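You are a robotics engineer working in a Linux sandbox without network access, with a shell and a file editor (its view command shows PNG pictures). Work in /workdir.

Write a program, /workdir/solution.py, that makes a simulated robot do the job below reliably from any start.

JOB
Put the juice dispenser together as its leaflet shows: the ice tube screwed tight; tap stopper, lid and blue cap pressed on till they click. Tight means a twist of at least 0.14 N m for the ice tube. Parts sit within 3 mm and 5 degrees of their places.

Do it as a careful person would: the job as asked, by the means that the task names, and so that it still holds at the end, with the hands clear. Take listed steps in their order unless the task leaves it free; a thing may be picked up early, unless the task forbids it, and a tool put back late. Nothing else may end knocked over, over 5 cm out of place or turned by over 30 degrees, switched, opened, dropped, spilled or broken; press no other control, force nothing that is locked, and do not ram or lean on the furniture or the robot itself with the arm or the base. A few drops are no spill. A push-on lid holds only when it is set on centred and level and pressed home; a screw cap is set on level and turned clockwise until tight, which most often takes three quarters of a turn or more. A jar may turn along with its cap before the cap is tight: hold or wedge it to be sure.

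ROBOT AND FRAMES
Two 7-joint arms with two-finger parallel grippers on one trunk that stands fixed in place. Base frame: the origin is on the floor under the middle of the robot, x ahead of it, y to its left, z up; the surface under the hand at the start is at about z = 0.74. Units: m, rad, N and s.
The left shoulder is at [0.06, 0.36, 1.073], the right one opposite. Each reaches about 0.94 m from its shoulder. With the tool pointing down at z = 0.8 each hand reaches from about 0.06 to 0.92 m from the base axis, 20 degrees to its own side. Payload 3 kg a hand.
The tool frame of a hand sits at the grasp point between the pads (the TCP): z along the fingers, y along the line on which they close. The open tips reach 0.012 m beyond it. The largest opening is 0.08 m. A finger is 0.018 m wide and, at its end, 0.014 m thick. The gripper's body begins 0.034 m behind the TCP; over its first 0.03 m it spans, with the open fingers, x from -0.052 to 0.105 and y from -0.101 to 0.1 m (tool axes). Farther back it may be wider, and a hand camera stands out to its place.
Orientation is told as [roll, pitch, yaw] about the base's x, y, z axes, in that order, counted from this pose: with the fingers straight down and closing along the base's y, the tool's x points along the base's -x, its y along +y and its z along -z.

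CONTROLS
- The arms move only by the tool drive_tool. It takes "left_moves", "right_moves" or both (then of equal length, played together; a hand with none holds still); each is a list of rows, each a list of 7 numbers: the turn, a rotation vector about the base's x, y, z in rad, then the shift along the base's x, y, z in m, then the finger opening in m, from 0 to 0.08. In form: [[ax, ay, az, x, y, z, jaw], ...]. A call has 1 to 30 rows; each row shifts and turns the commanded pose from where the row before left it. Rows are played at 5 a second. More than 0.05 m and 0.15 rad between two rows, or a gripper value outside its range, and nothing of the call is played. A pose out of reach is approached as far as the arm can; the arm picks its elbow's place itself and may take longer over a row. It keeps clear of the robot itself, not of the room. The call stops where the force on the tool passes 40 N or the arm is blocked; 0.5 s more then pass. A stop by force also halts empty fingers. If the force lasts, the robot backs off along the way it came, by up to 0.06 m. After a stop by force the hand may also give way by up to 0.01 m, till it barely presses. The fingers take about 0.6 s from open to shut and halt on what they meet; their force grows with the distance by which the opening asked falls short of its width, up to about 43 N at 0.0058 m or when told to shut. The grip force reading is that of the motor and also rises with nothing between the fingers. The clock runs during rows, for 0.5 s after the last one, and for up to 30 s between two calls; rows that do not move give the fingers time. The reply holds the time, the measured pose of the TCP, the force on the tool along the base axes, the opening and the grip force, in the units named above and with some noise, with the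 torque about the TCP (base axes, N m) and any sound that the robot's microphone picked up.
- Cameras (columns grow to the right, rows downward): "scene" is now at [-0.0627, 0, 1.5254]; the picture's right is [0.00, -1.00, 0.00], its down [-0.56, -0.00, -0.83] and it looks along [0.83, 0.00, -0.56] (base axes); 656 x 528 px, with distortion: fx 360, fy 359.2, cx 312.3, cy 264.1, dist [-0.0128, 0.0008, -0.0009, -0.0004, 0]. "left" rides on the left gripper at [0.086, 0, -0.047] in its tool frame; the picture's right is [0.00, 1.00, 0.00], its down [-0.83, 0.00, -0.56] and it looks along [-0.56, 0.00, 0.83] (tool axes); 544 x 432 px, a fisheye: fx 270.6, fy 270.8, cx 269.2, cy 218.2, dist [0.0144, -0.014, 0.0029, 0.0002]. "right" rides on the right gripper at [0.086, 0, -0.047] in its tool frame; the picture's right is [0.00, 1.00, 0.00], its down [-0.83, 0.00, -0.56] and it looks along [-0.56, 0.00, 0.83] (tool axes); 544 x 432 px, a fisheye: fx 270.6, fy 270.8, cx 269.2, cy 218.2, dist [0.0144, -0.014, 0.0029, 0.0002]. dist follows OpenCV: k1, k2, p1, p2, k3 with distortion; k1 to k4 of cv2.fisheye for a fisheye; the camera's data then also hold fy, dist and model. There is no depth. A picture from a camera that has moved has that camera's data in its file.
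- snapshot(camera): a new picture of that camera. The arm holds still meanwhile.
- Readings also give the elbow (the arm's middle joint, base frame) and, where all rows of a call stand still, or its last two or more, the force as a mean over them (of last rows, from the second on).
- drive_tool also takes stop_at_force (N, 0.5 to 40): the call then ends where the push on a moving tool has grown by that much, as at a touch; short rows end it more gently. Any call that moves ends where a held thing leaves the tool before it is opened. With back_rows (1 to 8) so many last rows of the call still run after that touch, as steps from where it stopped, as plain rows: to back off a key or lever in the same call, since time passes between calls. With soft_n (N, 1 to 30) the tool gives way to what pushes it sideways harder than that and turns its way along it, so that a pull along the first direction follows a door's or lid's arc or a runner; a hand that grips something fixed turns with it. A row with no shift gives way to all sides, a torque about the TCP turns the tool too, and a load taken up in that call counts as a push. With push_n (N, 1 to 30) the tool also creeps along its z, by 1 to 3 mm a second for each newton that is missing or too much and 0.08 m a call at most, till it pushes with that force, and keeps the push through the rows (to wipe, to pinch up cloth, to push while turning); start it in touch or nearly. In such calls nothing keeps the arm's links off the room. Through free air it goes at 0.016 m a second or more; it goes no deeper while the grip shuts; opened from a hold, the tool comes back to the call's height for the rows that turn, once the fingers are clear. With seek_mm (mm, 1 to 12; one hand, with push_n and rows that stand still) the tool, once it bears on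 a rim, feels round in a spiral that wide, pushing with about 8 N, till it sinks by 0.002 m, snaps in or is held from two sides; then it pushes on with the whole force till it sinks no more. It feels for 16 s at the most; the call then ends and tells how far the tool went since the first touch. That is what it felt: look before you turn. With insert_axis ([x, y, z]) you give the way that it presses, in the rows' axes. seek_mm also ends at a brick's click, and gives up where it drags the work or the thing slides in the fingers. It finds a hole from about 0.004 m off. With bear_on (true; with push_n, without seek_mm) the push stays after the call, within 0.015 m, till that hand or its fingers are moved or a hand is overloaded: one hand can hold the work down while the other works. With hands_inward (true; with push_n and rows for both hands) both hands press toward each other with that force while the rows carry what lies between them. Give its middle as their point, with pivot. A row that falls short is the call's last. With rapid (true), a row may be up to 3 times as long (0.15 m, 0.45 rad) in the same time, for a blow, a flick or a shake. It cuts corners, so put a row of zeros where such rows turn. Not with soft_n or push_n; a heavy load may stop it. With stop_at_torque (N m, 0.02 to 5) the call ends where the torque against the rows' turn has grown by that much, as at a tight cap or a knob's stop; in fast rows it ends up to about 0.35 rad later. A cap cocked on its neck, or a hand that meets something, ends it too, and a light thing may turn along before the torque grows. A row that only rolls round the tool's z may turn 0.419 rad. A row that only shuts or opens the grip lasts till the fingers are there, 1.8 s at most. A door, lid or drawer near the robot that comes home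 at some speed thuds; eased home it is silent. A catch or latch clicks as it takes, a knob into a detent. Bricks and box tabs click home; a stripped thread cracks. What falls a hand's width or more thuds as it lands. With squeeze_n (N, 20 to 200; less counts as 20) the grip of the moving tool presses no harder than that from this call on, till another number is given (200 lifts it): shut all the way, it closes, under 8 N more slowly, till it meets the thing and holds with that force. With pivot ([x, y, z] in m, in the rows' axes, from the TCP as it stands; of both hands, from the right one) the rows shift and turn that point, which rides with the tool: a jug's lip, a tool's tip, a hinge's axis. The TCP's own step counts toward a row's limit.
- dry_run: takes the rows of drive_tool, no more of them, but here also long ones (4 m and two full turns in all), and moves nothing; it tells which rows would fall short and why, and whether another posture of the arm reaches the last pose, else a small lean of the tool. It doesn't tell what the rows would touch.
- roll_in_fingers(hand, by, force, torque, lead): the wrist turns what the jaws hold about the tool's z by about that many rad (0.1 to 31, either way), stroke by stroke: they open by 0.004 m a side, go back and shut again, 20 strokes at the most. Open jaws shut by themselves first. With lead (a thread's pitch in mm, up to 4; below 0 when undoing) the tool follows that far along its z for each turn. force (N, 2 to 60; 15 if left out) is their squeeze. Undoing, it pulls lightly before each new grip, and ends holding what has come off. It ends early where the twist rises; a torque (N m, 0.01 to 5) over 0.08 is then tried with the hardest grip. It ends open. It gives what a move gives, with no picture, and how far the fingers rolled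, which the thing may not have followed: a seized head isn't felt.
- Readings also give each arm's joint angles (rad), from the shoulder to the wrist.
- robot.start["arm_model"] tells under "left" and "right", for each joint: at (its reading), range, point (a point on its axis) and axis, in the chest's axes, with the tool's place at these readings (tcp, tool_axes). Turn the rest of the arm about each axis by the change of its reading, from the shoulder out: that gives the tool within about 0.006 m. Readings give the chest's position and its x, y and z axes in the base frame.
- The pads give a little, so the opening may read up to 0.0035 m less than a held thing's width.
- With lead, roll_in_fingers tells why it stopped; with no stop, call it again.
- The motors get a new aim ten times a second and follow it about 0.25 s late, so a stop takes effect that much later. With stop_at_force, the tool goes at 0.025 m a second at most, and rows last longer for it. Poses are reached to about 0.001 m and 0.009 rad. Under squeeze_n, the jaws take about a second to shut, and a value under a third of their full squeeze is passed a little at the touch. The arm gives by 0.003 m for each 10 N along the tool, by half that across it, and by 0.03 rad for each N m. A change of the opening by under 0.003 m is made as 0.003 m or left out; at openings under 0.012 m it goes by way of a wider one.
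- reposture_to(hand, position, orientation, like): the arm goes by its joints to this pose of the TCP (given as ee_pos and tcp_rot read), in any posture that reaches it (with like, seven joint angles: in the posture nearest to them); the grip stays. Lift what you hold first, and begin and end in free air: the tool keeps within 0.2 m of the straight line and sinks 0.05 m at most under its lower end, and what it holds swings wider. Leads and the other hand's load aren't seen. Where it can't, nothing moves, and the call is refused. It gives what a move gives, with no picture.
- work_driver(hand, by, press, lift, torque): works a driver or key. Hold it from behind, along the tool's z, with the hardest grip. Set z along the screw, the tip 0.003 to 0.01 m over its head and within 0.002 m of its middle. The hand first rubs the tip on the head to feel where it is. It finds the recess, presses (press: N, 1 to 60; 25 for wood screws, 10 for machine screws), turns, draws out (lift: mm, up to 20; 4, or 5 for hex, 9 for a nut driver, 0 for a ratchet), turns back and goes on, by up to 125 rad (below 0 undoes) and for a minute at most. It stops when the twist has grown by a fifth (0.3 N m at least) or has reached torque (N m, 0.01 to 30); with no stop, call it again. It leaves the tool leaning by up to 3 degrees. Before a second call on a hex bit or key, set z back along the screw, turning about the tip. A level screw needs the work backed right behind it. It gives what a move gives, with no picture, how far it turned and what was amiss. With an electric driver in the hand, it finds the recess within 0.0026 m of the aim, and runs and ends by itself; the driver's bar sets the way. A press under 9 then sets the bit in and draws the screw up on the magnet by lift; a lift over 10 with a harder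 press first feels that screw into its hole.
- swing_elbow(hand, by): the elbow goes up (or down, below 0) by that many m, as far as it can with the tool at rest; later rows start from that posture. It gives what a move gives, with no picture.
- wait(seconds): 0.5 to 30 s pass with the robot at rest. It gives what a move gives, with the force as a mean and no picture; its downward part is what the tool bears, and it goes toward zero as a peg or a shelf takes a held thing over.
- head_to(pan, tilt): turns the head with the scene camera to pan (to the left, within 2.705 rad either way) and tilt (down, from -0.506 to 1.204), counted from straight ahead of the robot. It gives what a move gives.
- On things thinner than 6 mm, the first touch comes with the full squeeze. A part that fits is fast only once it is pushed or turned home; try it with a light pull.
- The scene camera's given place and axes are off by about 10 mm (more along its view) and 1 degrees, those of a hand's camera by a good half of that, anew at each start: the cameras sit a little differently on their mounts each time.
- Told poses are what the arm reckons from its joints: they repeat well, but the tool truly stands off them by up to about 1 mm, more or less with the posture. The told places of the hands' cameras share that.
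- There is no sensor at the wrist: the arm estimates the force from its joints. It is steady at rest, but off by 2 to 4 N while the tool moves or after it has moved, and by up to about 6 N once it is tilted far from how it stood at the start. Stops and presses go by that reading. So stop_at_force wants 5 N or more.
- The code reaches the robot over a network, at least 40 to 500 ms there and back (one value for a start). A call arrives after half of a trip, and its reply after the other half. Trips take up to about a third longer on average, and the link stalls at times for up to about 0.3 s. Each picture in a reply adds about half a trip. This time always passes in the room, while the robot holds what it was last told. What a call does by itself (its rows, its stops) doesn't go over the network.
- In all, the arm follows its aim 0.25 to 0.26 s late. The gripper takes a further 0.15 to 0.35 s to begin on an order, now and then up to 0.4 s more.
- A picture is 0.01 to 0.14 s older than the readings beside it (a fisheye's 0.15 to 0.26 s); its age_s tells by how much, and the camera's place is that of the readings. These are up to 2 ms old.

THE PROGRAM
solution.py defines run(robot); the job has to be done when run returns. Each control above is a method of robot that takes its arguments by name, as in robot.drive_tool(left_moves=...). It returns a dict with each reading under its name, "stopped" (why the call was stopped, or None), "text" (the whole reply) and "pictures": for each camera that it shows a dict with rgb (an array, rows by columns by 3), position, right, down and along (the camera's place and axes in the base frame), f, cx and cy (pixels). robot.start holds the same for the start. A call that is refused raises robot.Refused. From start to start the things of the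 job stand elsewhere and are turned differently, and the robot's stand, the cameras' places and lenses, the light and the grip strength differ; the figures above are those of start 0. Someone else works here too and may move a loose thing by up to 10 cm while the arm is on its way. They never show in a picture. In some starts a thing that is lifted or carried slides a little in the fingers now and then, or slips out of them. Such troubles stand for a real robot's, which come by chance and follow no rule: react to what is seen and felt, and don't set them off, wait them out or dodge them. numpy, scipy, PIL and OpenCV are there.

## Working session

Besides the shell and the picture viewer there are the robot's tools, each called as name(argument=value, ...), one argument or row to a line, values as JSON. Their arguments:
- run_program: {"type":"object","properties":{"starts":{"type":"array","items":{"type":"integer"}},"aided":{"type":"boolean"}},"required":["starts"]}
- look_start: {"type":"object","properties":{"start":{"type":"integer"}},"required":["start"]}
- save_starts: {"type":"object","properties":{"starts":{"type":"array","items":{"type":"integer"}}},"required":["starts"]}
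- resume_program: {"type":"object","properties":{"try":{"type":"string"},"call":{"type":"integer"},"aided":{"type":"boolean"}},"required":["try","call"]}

Start 0 reads:
clock: 0.0
left_ee_pos: [0.5609, 0.1818, 1.0249]
left_tcp_rot: [0.0, -0.002, -0.002]
left_wrist_force: [0.0, 0.0, 0.0]
left_moment: [0.0, 0.0, 0.0]
left_opening: 0.08
left_grip_force: 0.1
left_joint angles: [0.25, 0.003, 0.093, 2.19, 0.0, 0.946, 0.34]
left_elbow: [0.139, 0.332, 1.389]
right_ee_pos: [0.6472, -0.2272, 1.1217]
right_tcp_rot: [0.0, 0.0, 0.002]
right_wrist_force: [0.0, 0.0, 0.0]
right_moment: [0.0, 0.0, 0.0]
right_opening: 0.08
right_grip_force: 0.1
right_joint angles: [0.141, 0.134, 0.086, 1.768, -0.012, 1.241, 0.229]
right_elbow: [0.182, -0.3359, 1.375]
chest position: [-0.0001, 0.0002, 1.0729]
chest axes: [[1.0, 0.0004, 0.0], [-0.0004, 1.0, 0.0], [0.0, 0.0, 1.0]]
head pan, tilt: [0.0, 0.588]
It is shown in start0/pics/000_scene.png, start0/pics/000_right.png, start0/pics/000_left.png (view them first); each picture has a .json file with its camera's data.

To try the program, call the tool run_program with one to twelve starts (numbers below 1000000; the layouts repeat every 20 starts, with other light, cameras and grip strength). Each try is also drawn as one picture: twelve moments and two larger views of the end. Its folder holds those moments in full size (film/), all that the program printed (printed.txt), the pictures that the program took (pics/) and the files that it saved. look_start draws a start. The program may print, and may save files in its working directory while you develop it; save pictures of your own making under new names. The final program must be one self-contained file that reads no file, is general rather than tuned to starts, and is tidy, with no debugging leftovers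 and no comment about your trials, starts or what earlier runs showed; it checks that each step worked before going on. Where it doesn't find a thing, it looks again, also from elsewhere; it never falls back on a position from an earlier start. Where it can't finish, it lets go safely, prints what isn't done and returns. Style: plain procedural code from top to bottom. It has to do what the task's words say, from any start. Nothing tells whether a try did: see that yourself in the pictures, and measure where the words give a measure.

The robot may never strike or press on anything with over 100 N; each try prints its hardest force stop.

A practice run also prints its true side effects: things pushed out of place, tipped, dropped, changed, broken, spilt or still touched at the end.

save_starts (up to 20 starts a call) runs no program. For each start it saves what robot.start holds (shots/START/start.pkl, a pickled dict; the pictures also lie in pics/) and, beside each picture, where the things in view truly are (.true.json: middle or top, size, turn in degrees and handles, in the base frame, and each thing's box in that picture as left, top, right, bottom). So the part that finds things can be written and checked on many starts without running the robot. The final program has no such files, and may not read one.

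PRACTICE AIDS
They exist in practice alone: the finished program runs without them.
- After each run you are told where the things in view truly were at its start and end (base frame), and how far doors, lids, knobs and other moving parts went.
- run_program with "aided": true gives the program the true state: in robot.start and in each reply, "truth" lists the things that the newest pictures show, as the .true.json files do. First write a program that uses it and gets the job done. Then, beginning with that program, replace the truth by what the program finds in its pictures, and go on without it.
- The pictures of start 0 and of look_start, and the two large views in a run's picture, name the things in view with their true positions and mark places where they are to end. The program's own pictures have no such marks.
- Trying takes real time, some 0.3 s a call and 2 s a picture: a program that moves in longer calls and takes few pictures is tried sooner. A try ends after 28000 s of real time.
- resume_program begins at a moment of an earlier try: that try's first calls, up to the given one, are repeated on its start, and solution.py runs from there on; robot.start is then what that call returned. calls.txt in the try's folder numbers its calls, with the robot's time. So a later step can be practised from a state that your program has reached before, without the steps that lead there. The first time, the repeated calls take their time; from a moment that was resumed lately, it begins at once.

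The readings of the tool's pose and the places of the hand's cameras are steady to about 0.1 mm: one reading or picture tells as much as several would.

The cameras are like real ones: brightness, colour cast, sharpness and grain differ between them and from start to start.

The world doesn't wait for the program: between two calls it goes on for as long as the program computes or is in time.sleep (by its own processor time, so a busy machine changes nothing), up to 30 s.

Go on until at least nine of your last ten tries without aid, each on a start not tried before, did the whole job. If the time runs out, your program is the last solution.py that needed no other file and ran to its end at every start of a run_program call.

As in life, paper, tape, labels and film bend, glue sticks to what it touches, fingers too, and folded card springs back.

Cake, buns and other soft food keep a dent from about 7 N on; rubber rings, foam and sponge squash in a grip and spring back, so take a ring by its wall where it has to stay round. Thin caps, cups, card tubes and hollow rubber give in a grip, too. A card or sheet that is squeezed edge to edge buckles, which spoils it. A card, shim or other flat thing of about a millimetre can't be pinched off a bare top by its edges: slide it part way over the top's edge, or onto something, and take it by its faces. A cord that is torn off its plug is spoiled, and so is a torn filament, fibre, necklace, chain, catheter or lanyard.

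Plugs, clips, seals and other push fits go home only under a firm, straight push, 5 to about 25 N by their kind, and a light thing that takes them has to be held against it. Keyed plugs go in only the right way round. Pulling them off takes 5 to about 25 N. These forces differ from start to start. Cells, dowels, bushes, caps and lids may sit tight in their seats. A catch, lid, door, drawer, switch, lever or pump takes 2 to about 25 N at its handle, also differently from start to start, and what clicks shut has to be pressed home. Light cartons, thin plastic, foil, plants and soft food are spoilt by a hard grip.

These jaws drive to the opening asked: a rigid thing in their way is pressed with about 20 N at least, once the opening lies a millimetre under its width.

```bash
cd /workdir; ls -laR . | head -50; cat start0/pics/*.json; nproc; free -g; python3 -c "import cv2, scipy, numpy; print(cv2.__version__, scipy.__version__, numpy.__version__)"
```

```text
.:
total 16
drwxr-xr-x  4 agent agent 4096 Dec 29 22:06 .
drwxr-xr-x 22 root  root  4096 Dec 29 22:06 ..
drwxr-xr-x  2 agent agent 4096 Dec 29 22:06 pics
drwxr-xr-x  3 agent agent 4096 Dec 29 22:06 start0

./pics:
total 8
drwxr-xr-x 2 agent agent 4096 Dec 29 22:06 .
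drwxr-xr-x 4 agent agent 4096 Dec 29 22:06 ..

./start0:
total 12
drwxr-xr-x 3 agent agent 4096 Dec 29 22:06 .
drwxr-xr-x 4 agent agent 4096 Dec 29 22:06 ..
drwxr-xr-x 2 agent agent 4096 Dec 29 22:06 pics

./start0/pics:
total 1128
drwxr-xr-x 2 agent agent   4096 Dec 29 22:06 .
drwxr-xr-x 3 agent agent   4096 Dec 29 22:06 ..
-rw-r--r-- 1 agent agent    268 Jan  1  1970 000_left.json
-rw-r--r-- 1 agent agent 300423 Jan  1  1970 000_left.png
-rw-r--r-- 1 agent agent    271 Jan  1  1970 000_right.json
-rw-r--r-- 1 agent agent 342278 Jan  1  1970 000_right.png
-rw-r--r-- 1 agent agent    272 Jan  1  1970 000_scene.json
-rw-r--r-- 1 agent agent 486519 Jan  1  1970 000_scene.png
{"position": [0.475, 0.1822, 1.0715], "right": [0.0024, 1.0, 0.0003], "down": [0.8258, -0.0021, 0.564], "along": [0.564, -0.0011, -0.8258], "f": 270.6, "cx": 269.2, "cy": 218.2, "fy": 270.8, "dist": [0.0144, -0.014, 0.0029, 0.0002], "model": "fisheye", "age_s": 0.194}{"position": [0.5617, -0.229, 1.1688], "right": [-0.0001, 1.0, 0.0007], "down": [0.8267, -0.0003, 0.5627], "along": [0.5627, 0.0006, -0.8267], "f": 270.6, "cx": 269.2, "cy": 218.2, "fy": 270.8, "dist": [0.0144, -0.014, 0.0029, 0.0002], "model": "fisheye", "age_s": 0.165}{"position": [-0.0627, 0.0, 1.5254], "right": [0.0012, -1.0, 0.0], "down": [-0.5553, -0.0006, -0.8317], "along": [0.8317, 0.001, -0.5553], "f": 360.0, "cx": 312.3, "cy": 264.1, "fy": 359.2, "dist": [-0.0128, 0.0008, -0.0009, -0.0004, 0], "model": "radial", "age_s": 0.109}2
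               total        used        free      shared  buff/cache   available
Mem:               3           0           3           0           0           3
Swap:              0           0           0
4.12.0 1.16.1 2.3.5
```

View /workdir/start0/pics/000_scene.png

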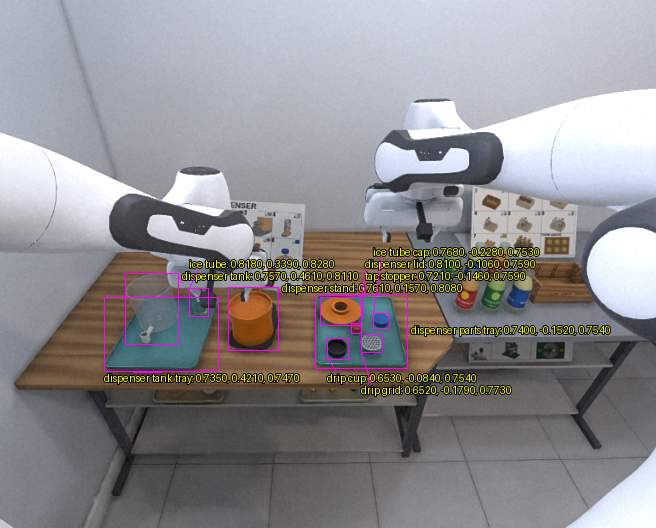

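View /workdir/start0/pics/000_right.png

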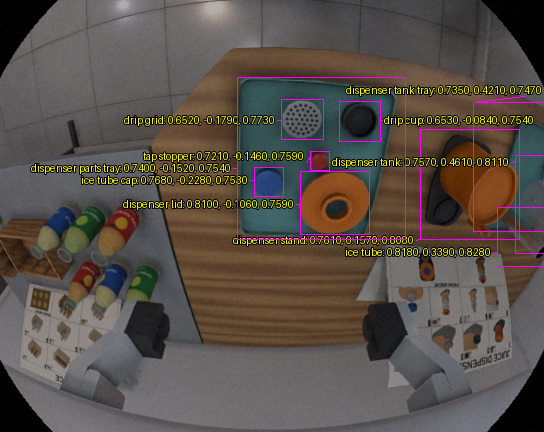

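View /workdir/start0/pics/000_left.png

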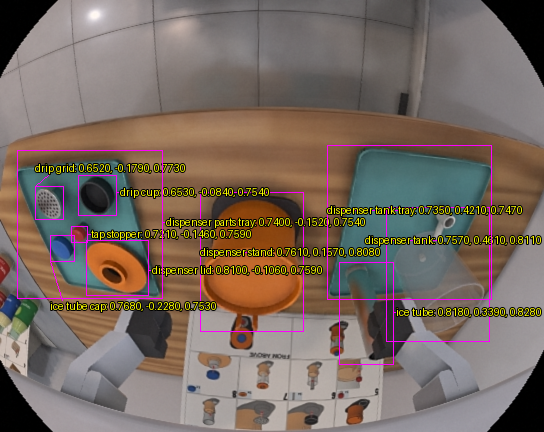

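save_starts(
  starts=[0,1,2,3,4,5,6,7,8,9,10,11,12,13,14,15,16,17,18,19],
)

```text
shots/0: start.pkl, pics/000_scene.true.json, pics/000_right.true.json, pics/000_left.true.json
shots/1: start.pkl, pics/000_scene.true.json, pics/000_right.true.json, pics/000_left.true.json
shots/2: start.pkl, pics/000_scene.true.json, pics/000_right.true.json, pics/000_left.true.json
shots/3: start.pkl, pics/000_scene.true.json, pics/000_right.true.json, pics/000_left.true.json
shots/4: start.pkl, pics/000_scene.true.json, pics/000_right.true.json, pics/000_left.true.json
shots/5: start.pkl, pics/000_scene.true.json, pics/000_right.true.json, pics/000_left.true.json
shots/6: start.pkl, pics/000_scene.true.json, pics/000_right.true.json, pics/000_left.true.json
shots/7: start.pkl, pics/000_scene.true.json, pics/000_right.true.json, pics/000_left.true.json
shots/8: start.pkl, pics/000_scene.true.json, pics/000_right.true.json, pics/000_left.true.json
shots/9: start.pkl, pics/000_scene.true.json, pics/000_right.true.json, pics/000_left.true.json
shots/10: start.pkl, pics/000_scene.true.json, pics/000_right.true.json, pics/000_left.true.json
shots/11: start.pkl, pics/000_scene.true.json, pics/000_right.true.json, pics/000_left.true.json
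shots/12: start.pkl, pics/000_scene.true.json, pics/000_right.true.json, pics/000_left.true.json
shots/13: start.pkl, pics/000_scene.true.json, pics/000_right.true.json, pics/000_left.true.json
shots/14: start.pkl, pics/000_scene.true.json, pics/000_right.true.json, pics/000_left.true.json
shots/15: start.pkl, pics/000_scene.true.json, pics/000_right.true.json, pics/000_left.true.json
shots/16: start.pkl, pics/000_scene.true.json, pics/000_right.true.json, pics/000_left.true.json
shots/17: start.pkl, pics/000_scene.true.json, pics/000_right.true.json, pics/000_left.true.json
shots/18: start.pkl, pics/000_scene.true.json, pics/000_right.true.json, pics/000_left.true.json
shots/19: start.pkl, pics/000_scene.true.json, pics/000_right.true.json, pics/000_left.true.json
```

look_start(
  start=1,
)

```text
clock: 0.0
left_ee_pos: [0.5452, 0.162, 1.0237]
left_tcp_rot: [0.0, 0.0, 0.0]
left_wrist_force: [0.0, 0.0, 0.0]
left_moment: [0.0, 0.0, 0.0]
left_opening: 0.08
left_grip_force: 0.0
left_joint angles: [0.29, -0.016, 0.098, 2.217, 0.002, 0.942, 0.386]
left_elbow: [0.1309, 0.33, 1.3899]
right_ee_pos: [0.559, -0.3102, 1.0597]
right_tcp_rot: [0.0, 0.0, 0.0]
right_wrist_force: [0.0, 0.0, 0.0]
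right_moment: [0.0, 0.0, 0.0]
right_opening: 0.08
right_grip_force: 0.1
right_joint angles: [0.04, -0.124, 0.058, 2.243, 0.009, 1.023, 0.093]
right_elbow: [0.102, -0.3538, 1.397]
chest position: [-0.0, -0.0002, 1.073]
chest axes: [[1.0, 0.0, 0.0], [0.0, 1.0, 0.0], [0.0, 0.0, 1.0]]
head pan, tilt: [0.253, 0.871]
pictures: runs/002_start1/pics/000_scene.png, runs/002_start1/pics/000_right.png, runs/002_start1/pics/000_left.png
```

```bash
cd /workdir; cat shots/0/pics/000_scene.true.json; echo; ls shots/0 shots/0/pics; python3 -c "
import pickle
d=pickle.load(open('shots/0/start.pkl','rb'))
for k,v in d.items():
    if k=='pictures':
        for c,p in v.items(): print(c,{a:(b.shape if a=='rgb' else b) for a,b in p.items()})
    else: print(k, v)
"
```

```text
{"time_s": 0.0, "things": [{"name": "dispenser stand", "centre": [0.761, 0.157, 0.808], "size": [0.132, 0.202, 0.137], "yaw": 82.0, "tilt": 0, "foot_top_z": [0.74, 0.877], "box": [228, 287, 278, 350]}, {"name": "drip cup", "centre": [0.653, -0.084, 0.754], "size": [0.058, 0.058, 0.02], "yaw": -92.0, "tilt": 0, "foot_top_z": [0.744, 0.764], "box": [327, 338, 348, 359]}, {"name": "drip grid", "centre": [0.652, -0.179, 0.773], "size": [0.058, 0.058, 0.011], "yaw": -92.0, "tilt": 0, "foot_top_z": [0.768, 0.779], "box": [361, 335, 382, 352]}, {"name": "dispenser tank", "centre": [0.757, 0.461, 0.811], "size": [0.124, 0.17, 0.135], "yaw": -91.0, "tilt": 0, "foot_top_z": [0.744, 0.879], "handles": [[0.779, 0.4, 0.871]], "box": [125, 273, 178, 344]}, {"name": "tap stopper", "centre": [0.721, -0.146, 0.759], "size": [0.028, 0.028, 0.031], "yaw": -92.0, "tilt": 0, "foot_top_z": [0.744, 0.775], "box": [351, 323, 361, 333]}, {"name": "ice tube", "centre": [0.818, 0.339, 0.828], "size": [0.04, 0.04, 0.168], "yaw": -91.0, "tilt":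 0, "foot_top_z": [0.744, 0.912], "box": [189, 288, 208, 316]}, {"name": "dispenser lid", "centre": [0.81, -0.106, 0.759], "size": [0.13, 0.13, 0.03], "yaw": -92.0, "tilt": 0, "foot_top_z": [0.744, 0.774], "handles": [[0.81, -0.106, 0.768]], "box": [320, 297, 361, 325]}, {"name": "ice tube cap", "centre": [0.768, -0.228, 0.753], "size": [0.05, 0.05, 0.018], "yaw": -92.0, "tilt": 0, "foot_top_z": [0.744, 0.762], "box": [373, 313, 389, 328]}, {"name": "dispenser parts tray", "centre": [0.74, -0.152, 0.754], "size": [0.25, 0.29, 0.028], "yaw": -92.0, "tilt": 0, "foot_top_z": [0.74, 0.768], "box": [315, 295, 407, 368]}, {"name": "dispenser tank tray", "centre": [0.735, 0.421, 0.747], "size": [0.25, 0.29, 0.014], "yaw": -91.0, "tilt": 0, "foot_top_z": [0.74, 0.754], "box": [104, 297, 218, 371]}]}
shots/0:
pics
start.pkl

shots/0/pics:
000_left.json
000_left.png
000_left.true.json
000_right.json
000_right.png
000_right.true.json
000_scene.json
000_scene.png
000_scene.true.json
stopped None
text clock: 0.0
left_ee_pos: [0.5609, 0.1818, 1.0249]
left_tcp_rot: [0.0, -0.002, -0.002]
left_wrist_force: [0.0, 0.0, 0.0]
left_moment: [0.0, 0.0, 0.0]
left_opening: 0.08
left_grip_force: 0.1
left_joint angles: [0.25, 0.003, 0.093, 2.19, 0.0, 0.946, 0.34]
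left_elbow: [0.139, 0.332, 1.389]
right_ee_pos: [0.6472, -0.2272, 1.1217]
right_tcp_rot: [0.0, 0.0, 0.002]
right_wrist_force: [0.0, 0.0, 0.0]
right_moment: [0.0, 0.0, 0.0]
right_opening: 0.08
right_grip_force: 0.1
right_joint angles: [0.141, 0.134, 0.086, 1.768, -0.012, 1.241, 0.229]
right_elbow: [0.182, -0.3359, 1.375]
chest position: [-0.0001, 0.0002, 1.0729]
chest axes: [[1.0, 0.0004, 0.0], [-0.0004, 1.0, 0.0], [0.0, 0.0, 1.0]]
head pan, tilt: [0.0, 0.588]
clock 0.0
left_ee_pos [0.5609, 0.1818, 1.0249]
left_tcp_rot [0.0, -0.002, -0.002]
left_wrist_force [0.0, 0.0, 0.0]
left_moment [0.0, 0.0, 0.0]
left_opening 0.08
left_grip_force 0.1
left_joint angles [0.25, 0.003, 0.093, 2.19, 0.0, 0.946, 0.34]
left_elbow [0.139, 0.332, 1.389]
right_ee_pos [0.6472, -0.2272, 1.1217]
right_tcp_rot [0.0, 0.0, 0.002]
right_wrist_force [0.0, 0.0, 0.0]
right_moment [0.0, 0.0, 0.0]
right_opening 0.08
right_grip_force 0.1
right_joint angles [0.141, 0.134, 0.086, 1.768, -0.012, 1.241, 0.229]
right_elbow [0.182, -0.3359, 1.375]
chest position [-0.0001, 0.0002, 1.0729]
chest axes [[1.0, 0.0004, 0.0], [-0.0004, 1.0, 0.0], [0.0, 0.0, 1.0]]
head pan, tilt [0.0, 0.588]
scene {'position': array([-0.0627,  0.    ,  1.5254]), 'right': array([ 0.0012, -1.    ,  0.    ]), 'down': array([-5.553e-01, -6.000e-04, -8.317e-01]), 'along': array([ 0.8317,  0.001 , -0.5553]), 'f': 360.0, 'cx': 312.3, 'cy': 264.1, 'fy': 359.2, 'dist': array([-0.0128,  0.0008, -0.0009, -0.0004,  0.    ]), 'model': 'radial', 'age_s': 0.109, 'rgb': (528, 656, 3)}
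right {'position': array([ 0.5617, -0.229 ,  1.1688]), 'right': array([-1.e-04,  1.e+00,  7.e-04]), 'down': array([ 8.267e-01, -3.000e-04,  5.627e-01]), 'along': array([ 5.627e-01,  6.000e-04, -8.267e-01]), 'f': 270.6, 'cx': 269.2, 'cy': 218.2, 'fy': 270.8, 'dist': array([ 0.0144, -0.014 ,  0.0029,  0.0002]), 'model': 'fisheye', 'age_s': 0.165, 'rgb': (432, 544, 3)}
left {'position': array([0.475 , 0.1822, 1.0715]), 'right': array([2.4e-03, 1.0e+00, 3.0e-04]), 'down': array([ 0.8258, -0.0021,  0.564 ]), 'along': array([ 0.564 , -0.0011, -0.8258]), 'f': 270.6, 'cx': 269.2, 'cy': 218.2, 'fy': 270.8, 'dist': array([ 0.0144, -0.014 ,  0.0029,  0.0002]), 'model': 'fisheye', 'age_s': 0.194, 'rgb': (432, 544, 3)}
arm_model {'left': {'at': [0.24906, 0.00349, 0.0932, 2.19039, -0.00035, 0.94632, 0.34121], 'range': [[-2.86234, 2.86234], [-1.72788, 1.72788], [-2.86234, 2.86234], [0.10472, 3.03687], [-2.86234, 2.86234], [-0.57596, 3.12414], [-3.64774, 2.07694]], 'point': [[0.06, 0.36, 0.0], [0.06, 0.36, 0.0], [0.061, 0.3597, 0.316], [0.1388, 0.332, 0.3157], [0.4779, 0.2112, 0.1587], [0.4779, 0.2112, 0.1587], [0.5609, 0.1815, 0.0518]], 'axis': [[0.0, 0.0, -1.0], [0.2465, 0.9691, 0.0], [-0.0033, 0.0008, -1.0], [0.3357, 0.942, -0.0003], [-0.765, 0.2728, 0.5834], [0.3359, 0.9419, 0.0], [-0.0015, 0.0005, 1.0]], 'slides': [False, False, False, False, False, False, False], 'tcp': [0.5611, 0.1815, -0.0482], 'tool_axes': [[-1.0, 0.0014, -0.0015], [0.0014, 1.0, -0.0005], [0.0015, -0.0005, -1.0]]}, 'right': {'at': [0.1412, 0.13422, 0.08552, 1.76749, -0.01222, 1.24058, 0.22881], 'range': [[-2.86234, 2.86234], [-1.72788, 1.72788], [-2.86234, 2.86234], [0.10472, 3.03687], [-2.86234, 2.86234], [-0.57596, 3.12414], [-3.64774, 2.07694]], 'point': [[0.06, -0.36, 0.0], [0.06, -0.36, 0.0], [0.1019, -0.354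, 0.3132], [0.1815, -0.3356, 0.3022], [0.5615, -0.2477, 0.2556], [0.5615, -0.2477, 0.2556], [0.6472, -0.2276, 0.1486]], 'axis': [[0.0, 0.0, 1.0], [-0.1408, 0.99, 0.0], [0.1325, 0.0188, 0.991], [-0.2241, 0.9745, 0.0114], [0.921, 0.2156, -0.3244], [-0.228, 0.9737, -0.0001], [-0.0001, -0.0001, -1.0]], 'slides': [False, False, False, False, False, False, False], 'tcp': [0.6471, -0.2276, 0.0486], 'tool_axes': [[-1.0, -0.0011, 0.0001], [-0.0011, 1.0, -0.0001], [-0.0001, -0.0001, -1.0]]}}
```

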